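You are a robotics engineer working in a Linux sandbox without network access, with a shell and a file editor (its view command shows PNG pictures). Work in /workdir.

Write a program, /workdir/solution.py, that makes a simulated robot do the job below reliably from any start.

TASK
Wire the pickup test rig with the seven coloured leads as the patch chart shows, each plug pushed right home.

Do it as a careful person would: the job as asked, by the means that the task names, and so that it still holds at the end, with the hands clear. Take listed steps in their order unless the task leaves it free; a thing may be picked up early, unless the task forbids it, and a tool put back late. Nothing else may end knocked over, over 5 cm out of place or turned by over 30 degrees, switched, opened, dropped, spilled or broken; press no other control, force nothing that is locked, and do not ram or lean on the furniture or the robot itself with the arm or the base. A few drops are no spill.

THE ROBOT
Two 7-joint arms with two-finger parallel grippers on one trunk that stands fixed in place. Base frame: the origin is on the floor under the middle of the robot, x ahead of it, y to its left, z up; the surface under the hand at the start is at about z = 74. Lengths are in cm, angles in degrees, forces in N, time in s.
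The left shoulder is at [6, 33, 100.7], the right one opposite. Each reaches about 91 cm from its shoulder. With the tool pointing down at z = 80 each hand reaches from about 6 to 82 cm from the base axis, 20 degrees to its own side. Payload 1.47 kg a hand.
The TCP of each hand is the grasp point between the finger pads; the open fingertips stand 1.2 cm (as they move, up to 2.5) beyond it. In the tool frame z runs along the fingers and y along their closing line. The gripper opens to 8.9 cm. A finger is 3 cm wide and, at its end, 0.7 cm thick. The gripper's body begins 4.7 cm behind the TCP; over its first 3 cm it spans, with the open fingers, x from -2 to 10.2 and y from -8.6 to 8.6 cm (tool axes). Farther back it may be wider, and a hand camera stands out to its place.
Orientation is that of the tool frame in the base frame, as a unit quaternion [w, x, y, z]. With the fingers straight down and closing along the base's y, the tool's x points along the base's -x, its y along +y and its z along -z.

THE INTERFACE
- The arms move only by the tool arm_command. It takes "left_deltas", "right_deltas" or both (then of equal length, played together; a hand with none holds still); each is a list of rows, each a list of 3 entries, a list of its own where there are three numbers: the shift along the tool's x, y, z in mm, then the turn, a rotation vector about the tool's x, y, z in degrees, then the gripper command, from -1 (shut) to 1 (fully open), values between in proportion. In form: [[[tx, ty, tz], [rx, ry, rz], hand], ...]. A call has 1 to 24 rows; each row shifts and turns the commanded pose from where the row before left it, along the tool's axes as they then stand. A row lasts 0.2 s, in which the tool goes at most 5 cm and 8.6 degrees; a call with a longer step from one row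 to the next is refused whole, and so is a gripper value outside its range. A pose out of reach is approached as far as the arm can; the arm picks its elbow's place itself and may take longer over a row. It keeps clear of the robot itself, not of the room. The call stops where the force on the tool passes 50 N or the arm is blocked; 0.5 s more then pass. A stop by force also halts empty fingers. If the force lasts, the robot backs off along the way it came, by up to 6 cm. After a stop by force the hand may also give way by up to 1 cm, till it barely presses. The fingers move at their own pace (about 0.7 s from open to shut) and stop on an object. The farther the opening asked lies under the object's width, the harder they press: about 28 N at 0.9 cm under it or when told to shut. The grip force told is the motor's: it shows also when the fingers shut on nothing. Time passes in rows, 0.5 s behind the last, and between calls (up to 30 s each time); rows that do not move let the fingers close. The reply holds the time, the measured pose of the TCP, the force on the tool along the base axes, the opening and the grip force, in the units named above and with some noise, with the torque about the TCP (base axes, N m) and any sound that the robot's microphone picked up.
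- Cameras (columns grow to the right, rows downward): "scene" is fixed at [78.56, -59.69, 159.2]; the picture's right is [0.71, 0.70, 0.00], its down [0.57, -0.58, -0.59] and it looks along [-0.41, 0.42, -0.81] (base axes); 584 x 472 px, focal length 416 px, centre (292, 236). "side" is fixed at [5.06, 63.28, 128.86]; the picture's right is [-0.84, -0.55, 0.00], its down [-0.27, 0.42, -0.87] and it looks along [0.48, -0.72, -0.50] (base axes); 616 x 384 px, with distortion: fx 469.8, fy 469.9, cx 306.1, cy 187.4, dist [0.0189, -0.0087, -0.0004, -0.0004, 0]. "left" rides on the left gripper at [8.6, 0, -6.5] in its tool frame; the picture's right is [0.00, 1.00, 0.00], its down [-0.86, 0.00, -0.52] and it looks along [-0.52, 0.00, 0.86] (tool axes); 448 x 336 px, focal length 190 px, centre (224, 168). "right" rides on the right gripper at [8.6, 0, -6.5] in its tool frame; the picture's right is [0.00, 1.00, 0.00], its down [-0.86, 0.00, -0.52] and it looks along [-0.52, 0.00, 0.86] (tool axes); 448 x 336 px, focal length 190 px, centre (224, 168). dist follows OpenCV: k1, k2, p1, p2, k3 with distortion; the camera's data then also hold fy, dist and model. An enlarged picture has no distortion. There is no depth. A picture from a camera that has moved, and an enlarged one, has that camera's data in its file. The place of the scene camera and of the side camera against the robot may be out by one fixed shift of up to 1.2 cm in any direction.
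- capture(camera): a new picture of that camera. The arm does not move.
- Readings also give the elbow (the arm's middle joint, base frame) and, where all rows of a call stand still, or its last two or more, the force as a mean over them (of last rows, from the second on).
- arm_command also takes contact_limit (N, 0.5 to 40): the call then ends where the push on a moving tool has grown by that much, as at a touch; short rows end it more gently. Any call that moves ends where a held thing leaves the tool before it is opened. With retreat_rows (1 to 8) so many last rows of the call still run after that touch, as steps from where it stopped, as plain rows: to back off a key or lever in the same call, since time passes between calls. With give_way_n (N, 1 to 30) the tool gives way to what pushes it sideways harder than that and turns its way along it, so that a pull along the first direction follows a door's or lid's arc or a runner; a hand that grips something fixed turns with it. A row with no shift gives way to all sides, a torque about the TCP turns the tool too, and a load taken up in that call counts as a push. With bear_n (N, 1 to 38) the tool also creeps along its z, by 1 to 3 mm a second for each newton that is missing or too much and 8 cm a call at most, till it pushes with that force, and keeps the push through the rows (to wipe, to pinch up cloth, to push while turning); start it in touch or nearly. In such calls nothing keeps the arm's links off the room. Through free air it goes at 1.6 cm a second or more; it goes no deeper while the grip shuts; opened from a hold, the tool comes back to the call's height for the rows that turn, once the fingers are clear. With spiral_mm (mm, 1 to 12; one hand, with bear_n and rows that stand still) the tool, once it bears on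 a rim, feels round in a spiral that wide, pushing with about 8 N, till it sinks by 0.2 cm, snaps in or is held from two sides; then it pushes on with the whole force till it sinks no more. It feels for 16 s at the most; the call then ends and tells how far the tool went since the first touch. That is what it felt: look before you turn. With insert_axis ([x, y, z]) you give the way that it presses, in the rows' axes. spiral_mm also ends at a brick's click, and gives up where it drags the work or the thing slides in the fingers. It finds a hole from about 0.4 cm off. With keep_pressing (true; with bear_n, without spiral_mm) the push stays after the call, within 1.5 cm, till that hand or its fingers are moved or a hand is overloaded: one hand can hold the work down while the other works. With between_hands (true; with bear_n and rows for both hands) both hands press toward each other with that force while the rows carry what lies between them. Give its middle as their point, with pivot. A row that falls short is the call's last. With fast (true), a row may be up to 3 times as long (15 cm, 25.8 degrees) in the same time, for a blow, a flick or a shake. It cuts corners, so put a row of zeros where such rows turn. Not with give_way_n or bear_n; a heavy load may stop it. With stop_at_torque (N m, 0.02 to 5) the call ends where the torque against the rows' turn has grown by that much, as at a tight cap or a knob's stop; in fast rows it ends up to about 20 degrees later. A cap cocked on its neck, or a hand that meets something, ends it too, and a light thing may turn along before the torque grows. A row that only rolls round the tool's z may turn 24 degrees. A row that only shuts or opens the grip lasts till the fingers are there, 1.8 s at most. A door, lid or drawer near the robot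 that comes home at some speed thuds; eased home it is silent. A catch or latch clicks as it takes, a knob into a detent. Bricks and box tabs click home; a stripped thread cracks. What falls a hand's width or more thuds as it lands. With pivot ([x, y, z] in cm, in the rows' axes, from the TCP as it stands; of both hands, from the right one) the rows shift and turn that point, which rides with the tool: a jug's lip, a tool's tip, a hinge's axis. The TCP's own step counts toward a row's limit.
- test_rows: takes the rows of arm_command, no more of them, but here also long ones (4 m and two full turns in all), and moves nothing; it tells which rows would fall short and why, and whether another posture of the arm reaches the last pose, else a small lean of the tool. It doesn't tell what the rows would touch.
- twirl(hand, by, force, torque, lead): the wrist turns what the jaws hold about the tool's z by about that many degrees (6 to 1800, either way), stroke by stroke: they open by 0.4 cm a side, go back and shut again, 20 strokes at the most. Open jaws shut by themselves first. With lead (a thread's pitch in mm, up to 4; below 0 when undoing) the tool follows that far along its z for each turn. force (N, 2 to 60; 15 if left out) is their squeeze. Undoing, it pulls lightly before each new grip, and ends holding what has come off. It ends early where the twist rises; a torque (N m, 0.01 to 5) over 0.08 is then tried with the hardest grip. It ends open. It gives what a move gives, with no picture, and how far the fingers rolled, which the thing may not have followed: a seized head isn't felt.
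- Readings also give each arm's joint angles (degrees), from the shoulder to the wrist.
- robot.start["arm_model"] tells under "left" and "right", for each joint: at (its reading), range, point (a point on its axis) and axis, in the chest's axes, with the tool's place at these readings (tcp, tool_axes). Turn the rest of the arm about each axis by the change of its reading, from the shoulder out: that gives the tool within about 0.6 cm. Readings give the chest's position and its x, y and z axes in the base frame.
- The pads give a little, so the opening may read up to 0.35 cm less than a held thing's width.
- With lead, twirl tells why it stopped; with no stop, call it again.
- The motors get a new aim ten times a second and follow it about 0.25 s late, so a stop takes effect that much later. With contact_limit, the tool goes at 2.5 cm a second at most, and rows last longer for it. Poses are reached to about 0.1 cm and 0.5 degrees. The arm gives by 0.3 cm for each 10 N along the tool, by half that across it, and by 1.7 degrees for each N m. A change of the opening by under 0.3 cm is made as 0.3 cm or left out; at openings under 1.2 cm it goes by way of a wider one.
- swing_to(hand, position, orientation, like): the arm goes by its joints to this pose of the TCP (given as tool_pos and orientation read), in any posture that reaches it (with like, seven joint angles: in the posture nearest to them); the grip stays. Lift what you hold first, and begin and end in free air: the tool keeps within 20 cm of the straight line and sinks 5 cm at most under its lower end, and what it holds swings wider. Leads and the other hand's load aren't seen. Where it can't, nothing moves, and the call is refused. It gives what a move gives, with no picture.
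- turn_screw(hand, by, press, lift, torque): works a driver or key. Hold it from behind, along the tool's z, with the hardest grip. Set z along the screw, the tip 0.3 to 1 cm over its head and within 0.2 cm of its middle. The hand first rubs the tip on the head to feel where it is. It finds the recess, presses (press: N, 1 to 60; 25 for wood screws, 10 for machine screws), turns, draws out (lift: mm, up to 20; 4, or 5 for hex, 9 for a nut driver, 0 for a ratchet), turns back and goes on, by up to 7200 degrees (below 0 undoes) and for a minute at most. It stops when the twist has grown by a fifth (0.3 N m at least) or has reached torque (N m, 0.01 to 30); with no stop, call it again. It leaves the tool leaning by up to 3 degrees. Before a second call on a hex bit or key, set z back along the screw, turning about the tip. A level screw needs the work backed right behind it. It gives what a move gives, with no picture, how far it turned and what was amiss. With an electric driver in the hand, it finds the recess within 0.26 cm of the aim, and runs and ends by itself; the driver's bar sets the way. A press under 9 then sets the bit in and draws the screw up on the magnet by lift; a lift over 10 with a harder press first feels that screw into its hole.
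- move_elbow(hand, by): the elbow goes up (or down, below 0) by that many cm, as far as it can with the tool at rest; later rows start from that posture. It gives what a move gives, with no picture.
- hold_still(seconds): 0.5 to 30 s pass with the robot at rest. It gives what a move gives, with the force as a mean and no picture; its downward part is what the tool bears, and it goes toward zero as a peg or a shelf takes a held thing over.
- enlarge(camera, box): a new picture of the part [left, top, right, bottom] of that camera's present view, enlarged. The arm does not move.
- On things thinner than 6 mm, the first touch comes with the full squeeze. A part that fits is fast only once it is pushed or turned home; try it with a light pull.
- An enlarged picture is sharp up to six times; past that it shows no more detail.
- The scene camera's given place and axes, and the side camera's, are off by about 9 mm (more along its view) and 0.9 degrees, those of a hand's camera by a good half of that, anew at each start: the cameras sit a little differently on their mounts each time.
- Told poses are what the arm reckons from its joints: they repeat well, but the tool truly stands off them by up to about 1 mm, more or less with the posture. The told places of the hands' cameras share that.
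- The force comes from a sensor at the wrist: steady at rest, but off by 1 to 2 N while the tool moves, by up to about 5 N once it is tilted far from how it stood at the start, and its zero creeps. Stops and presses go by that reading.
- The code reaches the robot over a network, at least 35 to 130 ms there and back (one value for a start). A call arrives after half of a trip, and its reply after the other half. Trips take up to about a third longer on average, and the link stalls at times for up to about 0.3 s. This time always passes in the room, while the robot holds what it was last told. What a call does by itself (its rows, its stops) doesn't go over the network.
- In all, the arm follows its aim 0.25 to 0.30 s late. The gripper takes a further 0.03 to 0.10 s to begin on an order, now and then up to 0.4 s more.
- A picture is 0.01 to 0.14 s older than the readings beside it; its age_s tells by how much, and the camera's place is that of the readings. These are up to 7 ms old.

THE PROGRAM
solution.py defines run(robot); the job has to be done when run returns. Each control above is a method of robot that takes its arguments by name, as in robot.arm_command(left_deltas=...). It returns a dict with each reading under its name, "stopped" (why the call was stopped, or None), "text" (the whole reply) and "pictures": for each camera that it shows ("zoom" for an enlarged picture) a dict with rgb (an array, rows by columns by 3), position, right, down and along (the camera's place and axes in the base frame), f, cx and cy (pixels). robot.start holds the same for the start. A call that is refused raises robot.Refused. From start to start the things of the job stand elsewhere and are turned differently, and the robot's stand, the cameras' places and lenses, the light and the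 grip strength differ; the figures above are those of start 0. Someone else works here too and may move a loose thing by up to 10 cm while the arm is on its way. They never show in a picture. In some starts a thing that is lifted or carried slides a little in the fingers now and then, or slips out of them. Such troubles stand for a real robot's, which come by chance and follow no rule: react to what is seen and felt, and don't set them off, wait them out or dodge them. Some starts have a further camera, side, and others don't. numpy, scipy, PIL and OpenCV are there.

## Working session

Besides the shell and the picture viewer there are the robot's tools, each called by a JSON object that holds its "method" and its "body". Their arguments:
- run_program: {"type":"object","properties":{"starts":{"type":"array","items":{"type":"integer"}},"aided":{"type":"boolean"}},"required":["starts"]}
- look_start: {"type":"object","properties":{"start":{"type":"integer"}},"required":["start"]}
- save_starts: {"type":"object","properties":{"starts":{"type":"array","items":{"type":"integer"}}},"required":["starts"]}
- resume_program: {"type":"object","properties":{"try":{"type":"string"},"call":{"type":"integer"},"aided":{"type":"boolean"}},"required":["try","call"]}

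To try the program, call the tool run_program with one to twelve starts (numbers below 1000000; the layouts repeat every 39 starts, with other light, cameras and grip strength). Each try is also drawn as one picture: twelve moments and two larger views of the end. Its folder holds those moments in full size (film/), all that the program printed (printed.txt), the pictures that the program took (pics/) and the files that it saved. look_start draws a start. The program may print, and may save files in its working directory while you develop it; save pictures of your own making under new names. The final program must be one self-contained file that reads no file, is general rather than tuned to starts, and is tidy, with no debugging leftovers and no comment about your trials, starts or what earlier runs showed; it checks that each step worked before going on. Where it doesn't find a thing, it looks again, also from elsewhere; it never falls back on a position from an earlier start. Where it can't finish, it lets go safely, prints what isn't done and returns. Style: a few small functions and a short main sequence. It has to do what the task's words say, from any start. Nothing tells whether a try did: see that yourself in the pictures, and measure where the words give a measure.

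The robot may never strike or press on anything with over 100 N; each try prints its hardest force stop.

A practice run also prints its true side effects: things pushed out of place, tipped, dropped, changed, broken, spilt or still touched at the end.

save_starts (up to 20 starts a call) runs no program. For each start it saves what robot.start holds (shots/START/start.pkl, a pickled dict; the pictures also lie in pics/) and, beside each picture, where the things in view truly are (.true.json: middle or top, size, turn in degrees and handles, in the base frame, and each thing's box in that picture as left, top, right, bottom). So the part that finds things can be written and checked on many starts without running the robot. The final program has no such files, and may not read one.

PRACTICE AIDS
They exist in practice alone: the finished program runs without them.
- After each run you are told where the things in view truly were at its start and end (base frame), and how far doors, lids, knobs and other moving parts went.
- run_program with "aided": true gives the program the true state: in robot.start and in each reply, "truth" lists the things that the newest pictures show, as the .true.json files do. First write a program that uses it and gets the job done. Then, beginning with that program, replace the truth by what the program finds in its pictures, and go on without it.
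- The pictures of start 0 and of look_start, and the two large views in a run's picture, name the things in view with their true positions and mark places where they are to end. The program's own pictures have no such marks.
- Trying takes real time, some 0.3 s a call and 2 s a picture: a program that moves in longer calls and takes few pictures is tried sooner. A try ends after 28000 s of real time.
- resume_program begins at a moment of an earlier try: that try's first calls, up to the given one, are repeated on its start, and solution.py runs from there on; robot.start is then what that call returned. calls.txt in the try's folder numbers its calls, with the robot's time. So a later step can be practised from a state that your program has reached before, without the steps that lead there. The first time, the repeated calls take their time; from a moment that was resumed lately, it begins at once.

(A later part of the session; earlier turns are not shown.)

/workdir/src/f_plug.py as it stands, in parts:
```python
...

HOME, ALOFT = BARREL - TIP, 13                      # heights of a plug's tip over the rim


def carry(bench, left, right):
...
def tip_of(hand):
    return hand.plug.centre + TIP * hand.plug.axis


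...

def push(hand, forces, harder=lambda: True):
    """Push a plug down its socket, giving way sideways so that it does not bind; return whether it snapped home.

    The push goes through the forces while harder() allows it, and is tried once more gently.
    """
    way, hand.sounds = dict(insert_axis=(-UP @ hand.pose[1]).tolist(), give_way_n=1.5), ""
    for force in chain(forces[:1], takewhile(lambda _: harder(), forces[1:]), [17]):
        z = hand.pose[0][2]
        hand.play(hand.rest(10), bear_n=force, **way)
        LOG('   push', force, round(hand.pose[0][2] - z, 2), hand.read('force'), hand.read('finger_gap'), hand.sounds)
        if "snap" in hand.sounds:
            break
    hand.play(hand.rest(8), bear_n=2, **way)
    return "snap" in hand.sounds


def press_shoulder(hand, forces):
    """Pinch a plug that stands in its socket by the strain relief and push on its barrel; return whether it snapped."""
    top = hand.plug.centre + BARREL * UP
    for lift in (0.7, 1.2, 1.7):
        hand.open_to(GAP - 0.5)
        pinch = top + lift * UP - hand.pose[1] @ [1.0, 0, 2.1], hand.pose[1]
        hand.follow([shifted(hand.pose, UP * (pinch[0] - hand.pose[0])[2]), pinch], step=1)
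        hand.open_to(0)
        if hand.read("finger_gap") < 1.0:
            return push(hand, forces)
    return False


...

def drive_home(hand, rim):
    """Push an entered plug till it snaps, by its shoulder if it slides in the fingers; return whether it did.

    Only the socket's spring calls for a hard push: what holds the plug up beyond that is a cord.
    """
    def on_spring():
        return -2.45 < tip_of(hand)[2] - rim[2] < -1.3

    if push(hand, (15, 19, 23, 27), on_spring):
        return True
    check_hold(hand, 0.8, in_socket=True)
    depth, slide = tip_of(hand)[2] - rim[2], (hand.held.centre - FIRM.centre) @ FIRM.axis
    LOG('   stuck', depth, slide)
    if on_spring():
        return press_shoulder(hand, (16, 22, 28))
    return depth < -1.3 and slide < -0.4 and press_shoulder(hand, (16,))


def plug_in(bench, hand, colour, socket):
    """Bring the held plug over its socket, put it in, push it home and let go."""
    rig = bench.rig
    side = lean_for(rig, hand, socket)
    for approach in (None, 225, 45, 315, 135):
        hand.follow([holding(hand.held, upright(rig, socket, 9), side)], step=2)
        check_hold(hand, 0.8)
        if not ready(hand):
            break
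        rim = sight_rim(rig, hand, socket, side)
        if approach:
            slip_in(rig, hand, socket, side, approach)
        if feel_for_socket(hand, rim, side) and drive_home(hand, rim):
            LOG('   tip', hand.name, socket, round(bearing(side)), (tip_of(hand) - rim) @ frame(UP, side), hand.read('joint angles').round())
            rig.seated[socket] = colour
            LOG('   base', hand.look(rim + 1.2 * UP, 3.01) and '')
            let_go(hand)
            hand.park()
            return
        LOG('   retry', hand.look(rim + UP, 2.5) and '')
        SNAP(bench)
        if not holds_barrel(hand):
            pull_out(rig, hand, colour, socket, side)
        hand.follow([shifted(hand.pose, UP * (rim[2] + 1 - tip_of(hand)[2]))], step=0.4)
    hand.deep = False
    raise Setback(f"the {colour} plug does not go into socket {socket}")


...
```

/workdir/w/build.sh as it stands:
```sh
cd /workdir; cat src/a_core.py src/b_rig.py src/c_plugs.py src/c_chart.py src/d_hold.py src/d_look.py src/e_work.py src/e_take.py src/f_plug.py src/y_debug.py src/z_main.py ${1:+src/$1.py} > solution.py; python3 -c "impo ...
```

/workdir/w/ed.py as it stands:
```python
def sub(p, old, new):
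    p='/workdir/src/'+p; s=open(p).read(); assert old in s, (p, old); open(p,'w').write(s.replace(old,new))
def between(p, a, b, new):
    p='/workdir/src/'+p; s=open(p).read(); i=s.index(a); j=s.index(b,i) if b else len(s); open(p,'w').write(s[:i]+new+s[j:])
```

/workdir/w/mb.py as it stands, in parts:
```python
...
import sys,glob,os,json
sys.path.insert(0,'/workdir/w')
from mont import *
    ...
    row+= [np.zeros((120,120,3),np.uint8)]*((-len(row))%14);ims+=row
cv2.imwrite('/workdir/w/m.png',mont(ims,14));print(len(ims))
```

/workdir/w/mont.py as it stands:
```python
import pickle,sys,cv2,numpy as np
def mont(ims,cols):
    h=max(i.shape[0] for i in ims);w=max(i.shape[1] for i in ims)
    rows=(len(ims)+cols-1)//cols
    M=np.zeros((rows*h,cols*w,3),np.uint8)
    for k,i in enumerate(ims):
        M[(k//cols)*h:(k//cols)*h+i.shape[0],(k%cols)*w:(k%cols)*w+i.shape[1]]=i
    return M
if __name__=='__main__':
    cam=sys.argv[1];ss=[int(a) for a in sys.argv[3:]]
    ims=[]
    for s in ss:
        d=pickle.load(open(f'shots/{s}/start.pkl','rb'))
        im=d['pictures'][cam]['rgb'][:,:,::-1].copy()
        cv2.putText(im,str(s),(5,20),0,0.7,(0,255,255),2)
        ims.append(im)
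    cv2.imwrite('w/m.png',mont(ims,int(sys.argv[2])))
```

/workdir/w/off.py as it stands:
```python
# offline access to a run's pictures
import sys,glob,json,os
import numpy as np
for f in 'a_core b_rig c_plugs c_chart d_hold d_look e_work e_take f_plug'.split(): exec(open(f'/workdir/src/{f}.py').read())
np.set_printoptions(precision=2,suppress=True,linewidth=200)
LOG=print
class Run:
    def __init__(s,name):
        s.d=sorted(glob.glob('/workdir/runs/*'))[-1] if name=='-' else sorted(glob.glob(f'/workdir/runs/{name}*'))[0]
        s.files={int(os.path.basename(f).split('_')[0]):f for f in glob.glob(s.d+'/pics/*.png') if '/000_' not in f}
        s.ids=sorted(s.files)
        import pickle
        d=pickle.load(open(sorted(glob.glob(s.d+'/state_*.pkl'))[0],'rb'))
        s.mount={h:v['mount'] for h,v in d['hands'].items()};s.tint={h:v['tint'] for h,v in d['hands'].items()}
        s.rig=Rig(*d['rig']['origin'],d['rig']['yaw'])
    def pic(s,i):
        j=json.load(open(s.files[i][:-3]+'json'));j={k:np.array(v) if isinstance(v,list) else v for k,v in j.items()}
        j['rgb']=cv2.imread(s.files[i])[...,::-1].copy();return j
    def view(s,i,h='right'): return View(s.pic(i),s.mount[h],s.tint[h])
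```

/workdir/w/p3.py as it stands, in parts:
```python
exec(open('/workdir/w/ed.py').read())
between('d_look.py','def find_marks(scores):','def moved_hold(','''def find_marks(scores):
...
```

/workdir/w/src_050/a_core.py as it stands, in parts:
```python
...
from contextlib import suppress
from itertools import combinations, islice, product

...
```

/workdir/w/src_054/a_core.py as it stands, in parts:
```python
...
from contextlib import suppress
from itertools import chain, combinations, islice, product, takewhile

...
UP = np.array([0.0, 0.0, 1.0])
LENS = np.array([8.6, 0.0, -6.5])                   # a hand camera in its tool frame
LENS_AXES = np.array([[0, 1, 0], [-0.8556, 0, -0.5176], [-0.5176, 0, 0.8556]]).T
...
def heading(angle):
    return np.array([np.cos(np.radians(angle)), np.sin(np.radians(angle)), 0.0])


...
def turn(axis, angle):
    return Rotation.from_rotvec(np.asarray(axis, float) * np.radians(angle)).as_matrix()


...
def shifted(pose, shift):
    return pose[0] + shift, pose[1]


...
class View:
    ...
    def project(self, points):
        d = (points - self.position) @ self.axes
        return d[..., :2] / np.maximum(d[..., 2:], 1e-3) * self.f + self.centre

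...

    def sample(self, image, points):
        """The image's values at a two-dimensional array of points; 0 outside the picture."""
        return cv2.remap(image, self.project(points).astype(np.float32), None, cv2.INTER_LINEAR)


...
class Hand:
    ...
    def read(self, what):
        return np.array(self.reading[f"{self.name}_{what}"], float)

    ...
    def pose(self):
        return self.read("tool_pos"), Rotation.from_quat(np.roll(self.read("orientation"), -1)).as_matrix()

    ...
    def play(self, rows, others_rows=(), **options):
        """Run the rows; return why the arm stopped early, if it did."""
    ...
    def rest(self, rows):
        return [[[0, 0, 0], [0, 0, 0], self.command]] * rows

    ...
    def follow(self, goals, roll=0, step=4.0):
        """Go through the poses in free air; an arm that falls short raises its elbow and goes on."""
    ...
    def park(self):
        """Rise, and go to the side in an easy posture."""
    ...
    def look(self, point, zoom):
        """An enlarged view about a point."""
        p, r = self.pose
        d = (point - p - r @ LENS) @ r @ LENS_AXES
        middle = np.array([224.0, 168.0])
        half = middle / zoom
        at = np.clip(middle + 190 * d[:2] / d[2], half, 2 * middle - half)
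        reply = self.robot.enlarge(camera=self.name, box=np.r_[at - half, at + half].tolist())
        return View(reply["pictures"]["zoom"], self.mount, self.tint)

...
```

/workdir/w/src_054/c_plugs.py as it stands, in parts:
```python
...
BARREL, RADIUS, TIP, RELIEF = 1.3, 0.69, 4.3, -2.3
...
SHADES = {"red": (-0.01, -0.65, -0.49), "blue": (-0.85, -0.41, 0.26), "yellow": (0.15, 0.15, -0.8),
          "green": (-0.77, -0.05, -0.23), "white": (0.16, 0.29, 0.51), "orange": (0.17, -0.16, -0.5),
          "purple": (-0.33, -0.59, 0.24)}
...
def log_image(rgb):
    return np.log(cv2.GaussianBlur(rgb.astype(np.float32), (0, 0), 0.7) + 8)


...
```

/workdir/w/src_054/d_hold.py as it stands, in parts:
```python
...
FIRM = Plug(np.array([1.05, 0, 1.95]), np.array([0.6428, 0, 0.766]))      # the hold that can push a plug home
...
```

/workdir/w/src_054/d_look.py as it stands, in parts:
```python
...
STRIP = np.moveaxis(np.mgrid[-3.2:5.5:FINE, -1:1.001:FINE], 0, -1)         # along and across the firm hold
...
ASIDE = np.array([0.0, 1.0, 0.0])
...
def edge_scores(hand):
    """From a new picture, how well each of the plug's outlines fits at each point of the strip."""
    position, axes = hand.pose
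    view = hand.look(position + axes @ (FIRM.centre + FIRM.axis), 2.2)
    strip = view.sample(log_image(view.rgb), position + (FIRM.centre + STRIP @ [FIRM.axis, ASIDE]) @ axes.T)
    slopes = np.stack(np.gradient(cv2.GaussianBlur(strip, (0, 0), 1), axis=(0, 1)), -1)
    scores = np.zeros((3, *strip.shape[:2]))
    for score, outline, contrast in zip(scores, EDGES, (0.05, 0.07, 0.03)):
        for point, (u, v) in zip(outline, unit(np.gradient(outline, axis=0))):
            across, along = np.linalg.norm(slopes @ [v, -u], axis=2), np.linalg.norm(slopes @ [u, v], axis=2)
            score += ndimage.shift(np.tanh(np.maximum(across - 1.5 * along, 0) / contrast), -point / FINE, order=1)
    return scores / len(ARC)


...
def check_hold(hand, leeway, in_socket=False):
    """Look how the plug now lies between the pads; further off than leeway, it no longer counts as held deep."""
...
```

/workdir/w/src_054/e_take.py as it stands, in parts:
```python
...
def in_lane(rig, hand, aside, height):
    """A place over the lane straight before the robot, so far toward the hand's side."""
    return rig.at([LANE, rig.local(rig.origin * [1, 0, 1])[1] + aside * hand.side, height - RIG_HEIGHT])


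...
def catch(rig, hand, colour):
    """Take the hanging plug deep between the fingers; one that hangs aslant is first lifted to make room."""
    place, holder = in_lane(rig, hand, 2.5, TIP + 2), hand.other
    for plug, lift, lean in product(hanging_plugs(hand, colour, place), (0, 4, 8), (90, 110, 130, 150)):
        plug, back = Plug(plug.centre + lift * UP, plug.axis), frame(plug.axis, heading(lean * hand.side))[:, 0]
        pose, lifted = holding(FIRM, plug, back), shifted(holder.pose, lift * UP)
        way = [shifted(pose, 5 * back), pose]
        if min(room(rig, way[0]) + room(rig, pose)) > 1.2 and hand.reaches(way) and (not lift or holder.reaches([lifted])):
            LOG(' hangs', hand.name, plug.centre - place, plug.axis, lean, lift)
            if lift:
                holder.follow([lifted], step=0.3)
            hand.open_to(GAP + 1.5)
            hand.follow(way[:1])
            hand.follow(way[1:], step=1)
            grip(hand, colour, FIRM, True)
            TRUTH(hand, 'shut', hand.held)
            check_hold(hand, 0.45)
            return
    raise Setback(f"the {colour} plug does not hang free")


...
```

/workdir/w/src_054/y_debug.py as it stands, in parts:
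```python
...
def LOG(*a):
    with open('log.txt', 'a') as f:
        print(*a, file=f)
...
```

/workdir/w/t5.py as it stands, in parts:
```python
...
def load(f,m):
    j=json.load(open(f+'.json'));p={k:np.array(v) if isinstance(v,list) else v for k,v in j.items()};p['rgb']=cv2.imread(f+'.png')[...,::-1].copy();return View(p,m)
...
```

```bash
cd /workdir && cat > w/holdpics.py <<'E'
# list hold pictures (zoom 2.2) of a run in the order of the log's 'marks' lines
exec(open('/workdir/w/off.py').read())
def holdpics(name):
    R=Run(name);ids=[i for i in R.ids if abs(json.load(open(R.files[i][:-3]+'json')).get('f',0)-418)<1.5]
    L=[l for l in open(R.d+'/log.txt')];out=[];k=0
    for n,l in enumerate(L):
        if l.strip().startswith('marks'):
            single=L[n+2].strip().startswith('stuck');m=1 if single else 2
            out.append((ids[k:k+m],L[n+1].split()[1],l.strip(),L[n+1].strip()));k+=m
    return R,out
E
python3 - <<'E'
exec(open('/workdir/w/holdpics.py').read())
sys.path.insert(0,'/workdir/w')
from mont import *
ims=[]
for s in (71,76,77,74):
    R,out=holdpics(f'054_start{s}')
    for ids,h,m,ho in out:
        v=[float(x) for x in ho[ho.index('[')+1:-1].split()]
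        if v[0]<-0.5 or abs(v[3])>0.7:
            print(s,ids,m,ho)
            for i in ids[:1]:
                im=cv2.imread(R.files[i]);cv2.putText(im,f'{s}:{i}',(3,14),0,0.5,(0,255,255),1);ims.append(im)
cv2.imwrite('/workdir/w/m.png',mont(ims,4))
E
```

```text
71 [379] marks [-0.73 -3.2   2.88] [0.32 1.   0.7  0.11] hold left [-1.83 -0.01 -0.   -0.01]
76 [1072, 1075] marks [ 1.38 -1.18  4.08] [0.89 0.77 0.73 0.2 ] hold left [0.03 0.44 0.07 0.76]
76 [1101, 1103] marks [ 1.35 -1.15  4.03] [0.83 0.77 0.88 0.42] hold left [0.04 0.57 0.09 0.94]
76 [1113] marks [ 0.52 -2.5   3.2 ] [0.12 1.   0.63 0.12] hold left [-1.14 -0.   -0.   -0.01]
76 [1119, 1121] marks [ 1.33 -1.15  3.9 ] [0.76 0.86 0.8  0.37] hold left [0.01 0.6  0.12 1.14]
76 [1133] marks [ 0.27 -2.53  2.95] [0.13 1.   0.63 0.13] hold left [-1.16 -0.   -0.   -0.01]
76 [1140, 1142] marks [ 1.33 -1.15  3.83] [0.75 0.84 0.78 0.43] hold left [-0.01  0.56  0.16  1.23]
77 [750, 752] marks [-0.45 -3.    2.48] [0.01 0.99 0.48 0.02] hold right [-1.62 -0.01 -0.   -0.01]
74 [1129, 1131] marks [ 1.3  -1.25  3.98] [0.85 0.86 0.87 0.35] hold left [-0.07  0.38  0.09  0.76]
```

View /workdir/w/m.png

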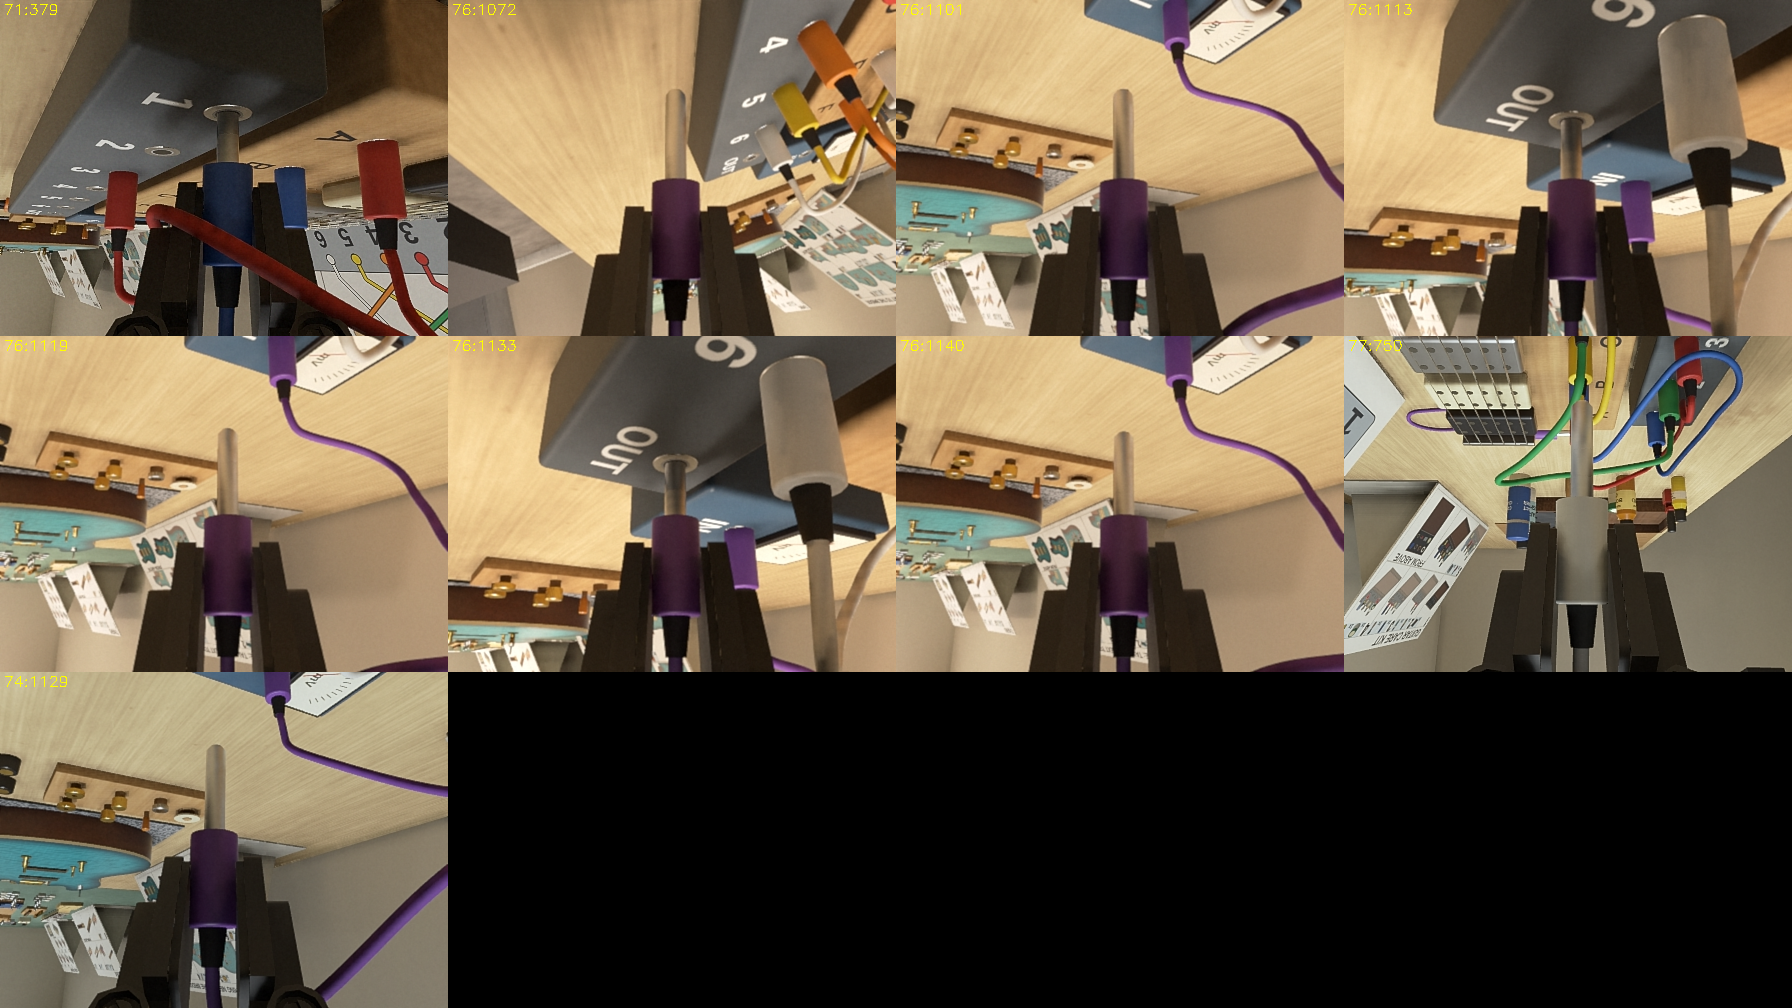

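```bash
cd /workdir && grep -h " tip " runs/050_*/log.txt runs/054_*/log.txt | python3 -c "
import sys,numpy as np
from collections import defaultdict
D=defaultdict(list)
for l in sys.stdin:
    t=l.split();q=np.array(l[l.rindex('[')+1:l.rindex(']')].split(),float);D[t[1],t[2]].append(q)
for k,v in D.items():
    v=np.array(v);neg=v[v[:,1]<0];pos=v[v[:,1]>=0]
    print(k,len(v),'pos j1',pos[:,0].min(),pos[:,0].max(),'j2',pos[:,1].min(),pos[:,1].max(),'j7',pos[:,6].min(),pos[:,6].max(),'neg',[tuple(map(int,q[:3])) for q in neg])
"; awk '/== purple/,/SETBACK/' runs/054_start75/log.txt | cut -c1-150; python3 - <<'E'
import pickle,glob
d=pickle.load(open(glob.glob('/workdir/shots/*/start.pkl')[0],'rb'))
for h in ('left','right'):
    print(h,[(j['range'],[round(x,2) for x in j['axis']]) for j in d['arm_model'][h]['joints']] if 'joints' in d['arm_model'][h] else d['arm_model'][h])
E
```

```text
('right', 'A') 16 pos j1 -20.0 10.0 j2 30.0 59.0 j7 71.0 114.0 neg [(-113, -61, 132), (-115, -54, 130), (-115, -56, 134)]
('left', '3') 16 pos j1 -25.0 17.0 j2 10.0 42.0 j7 37.0 129.0 neg [(-3, -3, 40)]
('right', 'B') 16 pos j1 -31.0 20.0 j2 28.0 55.0 j7 71.0 101.0 neg []
('left', '1') 16 pos j1 -49.0 -9.0 j2 -0.0 38.0 j7 38.0 112.0 neg [(-68, -31, 111), (-19, -14, 36), (-99, -30, 119)]
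('right', 'C') 16 pos j1 -22.0 48.0 j2 15.0 50.0 j7 51.0 101.0 neg [(-138, -47, 136), (155, -50, -127), (-117, -49, 130)]
('left', '5') 16 pos j1 -23.0 31.0 j2 34.0 49.0 j7 96.0 152.0 neg [(-75, -50, 127), (-93, -40, 127), (-53, -30, 104), (-91, -46, 128), (-71, -34, 118)]
('right', 'D') 16 pos j1 -32.0 -13.0 j2 17.0 49.0 j7 54.0 97.0 neg [(-119, -48, 128), (-117, -49, 130)]
('left', '2') 16 pos j1 -43.0 37.0 j2 5.0 40.0 j7 34.0 118.0 neg [(-7, -9, 34)]
('right', 'E') 16 pos j1 -37.0 -12.0 j2 16.0 48.0 j7 50.0 90.0 neg [(-134, -51, 129)]
('left', '6') 16 pos j1 0.0 98.0 j2 31.0 55.0 j7 76.0 153.0 neg [(-50, -46, 104), (-109, -32, 147), (-108, -36, 150)]
('right', 'F') 16 pos j1 -36.0 -7.0 j2 13.0 43.0 j7 47.0 86.0 neg []
('left', '4') 16 pos j1 -27.0 22.0 j2 22.0 45.0 j7 31.0 144.0 neg [(-71, -47, 123), (-93, -37, 123), (-51, -21, 96), (-92, -41, 126), (-95, -36, 125), (-68, -31, 112)]
('right', 'IN') 17 pos j1 -54.0 -9.0 j2 9.0 46.0 j7 43.0 80.0 neg []
('left', 'OUT') 16 pos j1 10.0 69.0 j2 22.0 63.0 j7 85.0 159.0 neg [(-106, -42, 150), (176, -57, -130), (-108, -36, 149), (-99, -61, 130)]
== purple OUT IN 08:12:22
SAVED 1475.7
   found purple 0.09 [70.06 17.87 74.56] [-0.98  0.17  0.02]
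   found purple 0.09 [70.8  21.99 74.55] [-0.98  0.18  0.02]
 pick left -0.2 [13.01 13.09 -3.14] [-0.98  0.18  0.  ] [1. 0. 0.] [-0. -0. -1.]
   refit 0.09 [ 0.01 -0.03  0.04] [-0.    0.01 -0.  ]
   found purple 0.09 [47.55 -3.19 80.22] [-0.06  0.1  -0.99]
 hangs right [-0.85 -0.65 -0.11] [-0.06  0.1  -0.99] 90 0
   marks [ 1.28 -1.43  4.23] [0.84 0.86 0.96 0.42]
   hold right [-0.18  0.05  0.    0.06]
   found purple 0.08 [48.23  2.26 81.17] [ 0.11 -0.   -0.99]
 hangs left [-0.15 -0.2   0.85] [ 0.11 -0.   -0.99] 90 0
   marks [ 1.38 -1.35  4.35] [0.89 0.74 0.93 0.38]
   hold left [-0.1  -0.01 -0.   -0.03]
   marks [ 1.25 -1.45  4.17] [0.89 0.78 0.57 0.13]
   hold right [-0.21  0.05  0.    0.07]
   ring 2 [-0.06 -0.09  0.  ] 0.1 [ 0.06  0.02 -0.  ]
   probes 1 [[-0.15,0.08,-1.15]]
   push 15 -0.91 [-2.3 -0.8 14. ] 1.4 
   push 19 -1.04 [-3.3 -1.6 18.3] 1.4 snap
   tip right IN -90 [-0.12  0.08 -3.1 ] [-40.  46.  41.  99.  16.  50.  72.]
   base 
SETBACK the left hand cannot reach socket OUT [array([ 175.,  -42., -120.,   94.,  -10.,   33.,  135.]), array([-33., -21.,   3., 114.,   1.,  86., -3
left {'at': [6.48, 5.35, 23.82, 93.59, -2.19, 81.54, -149.48], 'range': [[-175.0, 175.0], [-116.0, 118.0], [-175.0, 175.0], [-3.0, 181.0], [-175.0, 175.0], [-95.0, 178.0], [-175.0, 175.0]], 'point': [[6.0, 33.0, 0.0], [6.0, 33.0, 0.0], [8.72, 32.69, 29.17], [13.23, 30.05, 28.72], [43.54, 12.51, 31.33], [43.54, 12.51, 31.33], [50.09, 8.66, 21.62]], 'axis': [[0.0, 0.0, -1.0], [0.1129, 0.9936, 0.0], [-0.0927, 0.0105, -0.9956], [0.5027, 0.8636, -0.0377], [-0.852, 0.5024, 0.1476], [0.5079, 0.8614, 0.0002], [0.0004, -0.0005, 1.0]], 'slides': [False, False, False, False, False, False, False], 'tcp': [50.08, 8.66, 6.64], 'tool_axes': [[-1.0, 0.0001, 0.0004], [0.0001, 1.0, 0.0005], [-0.0004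, 0.0005, -1.0]]}
right {'at': [78.42, -35.24, -43.79, 118.06, -23.54, 88.97, -139.31], 'range': [[-175.0, 175.0], [-116.0, 118.0], [-175.0, 175.0], [-3.0, 181.0], [-175.0, 175.0], [-95.0, 178.0], [-175.0, 175.0]], 'point': [[6.0, -33.0, 0.0], [6.0, -33.0, 0.0], [2.61, -49.56, 23.93], [6.79, -47.26, 26.12], [34.83, -27.16, 32.65], [34.83, -27.16, 32.65], [40.59, -22.19, 22.96]], 'axis': [[0.0, 0.0, 1.0], [-0.9797, 0.2007, 0.0], [-0.1158, -0.5653, 0.8167], [-0.5938, 0.6985, 0.3993], [0.7571, 0.6531, -0.0166], [-0.6532, 0.7572, -0.0001], [0.0011, 0.0009, -1.0]], 'slides': [False, False, False, False, False, False, False], 'tcp': [40.61, -22.17, 7.98], 'tool_axes': [[-1.0, -0.0015, -0.0011], [-0.0015, 1.0, 0.0009], [0.0011, 0.0009, -1.0]]}
```

```bash
cd /workdir && awk '/== purple/,/END/' runs/054_start71/log.txt | tail -22 | cut -c1-150; grep -B3 -A3 "tip left 6\|tip right B" runs/054_start76/log.txt | cut -c1-150
```

```text
   base 
   marks [ 1.38 -1.35  4.35] [0.83 0.83 0.89 0.35]
   hold left [-0.09 -0.03  0.   -0.02]
   ring 2 [ 0.03 -0.07  0.  ] -0.05 [-0.03  0.    0.  ]
   probes 1 [[-0.1,-0.06,-1.09]]
   push 15 -0.88 [-1.  -0.1 14.8] 1.36 
   push 19 -0.75 [ 1.4 -4.9 13.5] 1.36 
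   push 17 -0.05 [-0.1 -2.7 15.2] 1.36 
   marks [ 1.38 -1.38  4.38] [0.79 0.93 0.44 0.03]
   hold left [-0.11 -0.1  -0.01 -0.13]
   stuck -2.7738599838169478 -0.11039232447593551
   retry 
   marks [ 1.38 -1.38  4.4 ] [0.8  0.91 0.95 0.42]
   hold left [-0.11 -0.1  -0.01 -0.14]
   ring 2 [ 0.08 -0.03  0.  ] -0.04 [-0.02 -0.02  0.  ]
   off [-1.93 -1.71  2.01] None [ 175.2  -50.2 -125.1  105.1  -47.6   14.   175.5] [ 30.71  30.8  117.2 ]
   probes 1 [[-0.23,-0.08,-0.7]]
   push 15 -1.28 [-0.1  0.8 13.9] 1.4 
   push 19 -0.95 [ 0.8 -2.2 13.5] 1.4 snap
   tip left OUT 105 [-0.23 -0.1  -2.93] [ 176.  -57. -130.  103.  -53.    9.  175.]
   base 
END 14 1751.8
   probes 1 [[-0.08,-0.09,-1.13]]
   push 15 -0.73 [-4.6 -3.9 14.8] 1.39 
   push 19 -1.13 [-2.2 -1.5 11. ] 1.39 snap
   tip right B -90 [-0.08 -0.04 -3.  ] [ -2.  36.  44. 118.  39.  15.  84.]
   base 
   caught right [-3.6 -0.8 -1.2] [ 0.03 -0.03 -1.32] stopped in row 7 (right hand):
   marks [ 1.47 -1.18  4.28] [0.91 0.86 0.72 0.26]
--
   probes 1 [[-0.19,0.01,-1.03]]
   push 15 -0.93 [-3.3 -1.5 12.7] 1.39 
   push 19 -1.07 [-1.7 -3.5 11.5] 1.39 snap
   tip left 6 120 [-0.16  0.   -3.04] [ 13.  31.  43. 134.  29. -22. 132.]
   base 
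== orange 4 F 08:10:00
SAVED 1305.2
```

```bash
cd /workdir && python3 - <<'E'
exec(open('/workdir/w/ed.py').read())
between('f_plug.py','def push(hand','def press_shoulder','''def push(hand, forces, harder=lambda: True):
    """Push a plug down its socket, giving way sideways so that it does not bind; return whether it snapped home.

    The push goes through the forces while harder() allows it, and ends with a firm one.
    """
    way, hand.sounds = dict(insert_axis=(-UP @ hand.pose[1]).tolist(), give_way_n=1.5), ""
    for force in forces:
        z = hand.pose[0][2]
        hand.play(hand.rest(10), bear_n=force, **way)
        LOG('   push', force, round(hand.pose[0][2] - z, 2), hand.read('force'), hand.read('finger_gap'), hand.sounds)
        if "snap" in hand.sounds or not harder():
            break
    for force in (17, 2):
        z = hand.pose[0][2]
        hand.play(hand.rest(9), bear_n=force, **way)
        if force > 2: LOG('   last', force, round(hand.pose[0][2] - z, 2), hand.read('force'), hand.read('finger_gap'), hand.sounds)
    return "snap" in hand.sounds


''')
between('f_plug.py','def drive_home','def plug_in','''def drive_home(hand, rim):
    """Push an entered plug till it snaps, by its shoulder if it slides in the fingers; return whether it did.

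    Only the socket's spring calls for a hard push: what holds the plug up beyond that is a cord.
    """
    if push(hand, (15, 19, 23, 27), lambda: 0.8 < rim[2] - tip_of(hand)[2] < SPRING):
        return True
    check_hold(hand, 0.8, in_socket=True)
    depth, slide = rim[2] - tip_of(hand)[2], (hand.held.centre - FIRM.centre) @ FIRM.axis
    LOG('   stuck', depth, slide)
    if depth < SPRING:
        return depth > 1.5 and press_shoulder(hand, (16, 22, 28))
    return slide < -0.4 and press_shoulder(hand, (16,))


''')
sub('f_plug.py','''HOME, ALOFT = BARREL - TIP, 13                      # heights of a plug's tip over the rim
''','''HOME, ALOFT = BARREL - TIP, 13                      # heights of a plug's tip over the rim
SPRING = 2.45                                       # a tip this deep in a socket has passed its spring
''')
sub('a_core.py','from itertools import chain, combinations, islice, product, takewhile','from itertools import combinations, islice, product')
sub('a_core.py','''        d = (point - p - r @ LENS) @ r @ LENS_AXES
''','''        d = ((point - p - r @ LENS) @ r @ LENS_AXES - self.mount[:3]) @ turn(self.mount[3:], 1)
''')
sub('a_core.py','''    def sample(self, image, points):
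        """The image's values at a two-dimensional array of points; 0 outside the picture."""
        return cv2.remap(image, self.project(points).astype(np.float32), None, cv2.INTER_LINEAR)''','''    def sample(self, image, points, border=cv2.BORDER_CONSTANT):
        """The image's values at a two-dimensional array of points; by default 0 outside the picture."""
        return cv2.remap(image, self.project(points).astype(np.float32), None, cv2.INTER_LINEAR, borderMode=border)''')
sub('d_look.py','''    strip = view.sample(log_image(view.rgb), position + (FIRM.centre + STRIP @ [FIRM.axis, ASIDE]) @ axes.T)
''','''    points = position + (FIRM.centre + STRIP @ [FIRM.axis, ASIDE]) @ axes.T
    strip = view.sample(log_image(view.rgb), points, cv2.BORDER_REPLICATE)
''')
sub('e_take.py','''    place, holder = in_lane(rig, hand, 2.5, TIP + 2), hand.other
''','''    place, holder = in_lane(rig, hand, 2.5, TIP + 2), hand.other
    LOG('   joints', hand.name, hand.read('joint angles').round()[:3], holder.read('joint angles').round()[:3])
    if abs(hand.read("joint angles")[0]) > 125:     # the shoulder has wound itself up
        hand.follow([shifted(hand.pose, 12 * heading(90 * hand.side))])
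        hand.park()
''')
sub('e_take.py',"""plug.axis, lean, lift)
""","""plug.axis, lean, lift, hand.read('joint angles').round()[:3])
""")
E
cat > src/z_fault.py <<'E'


# dev only: open the fingers unasked at chosen moments, to practise the recovery
def _drop(hand, tag):
    LOG('FAULT', tag, hand.name)
    hand.robot.arm_command(**{hand.name + '_deltas': [[[0, 0, 0], [0, 0, 0], -0.2]] * 4})
    hand.robot.hold_still(seconds=1)
    hand.play(hand.rest(4))

_rng, _plan, _count = None, {}, {}
def _wrap(name, pick):
    inner = globals()[name]
    def outer(*a, **k):
        key = (name, _state['colour'])
        _count[key] = _count.get(key, 0) + 1
        if _plan.get(_state['colour']) == (name, _count[key]):
            _drop(pick(*a), name)
        return inner(*a, **k)
    globals()[name] = outer
_state = dict(colour=None)
_wire = wire
def wire(bench, lead):
    _state['colour'] = lead[0]
    return _wire(bench, lead)
_wrap('dangle', lambda rig, holder, *a: holder)
_wrap('catch', lambda rig, hand, *a: hand.other)
_wrap('bring', lambda hand, *a: hand)
_wrap('carry', lambda bench, *a: bench.hands[_rng.integers(2)])
_wrap('sight_rim', lambda rig, hand, *a: hand)
_wrap('feel_for_socket', lambda hand, *a: hand if _rng.random() < 0.5 or not hand.other.loaded else hand.other)
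_run = run
def run(robot):
    global _rng
    _rng = np.random.default_rng(int(abs(robot.start['right_tool_pos'][0] * 100 + robot.start['left_tool_pos'][1] * 10000)))
    spots = [('dangle', 1), ('dangle', 2), ('catch', 1), ('catch', 2), ('bring', 2), ('carry', 1), ('carry', 2), ('sight_rim', 1), ('sight_rim', 2), ('feel_for_socket', 1), ('feel_for_socket', 2)]
    for colour in _rng.choice(list(SHADES), 3, replace=False):
        _plan[str(colour)] = spots[_rng.integers(len(spots))]
    LOG('PLAN', _plan)
    _run(robot)
E
sh w/build.sh z_fault
```

```text
(no output)
```

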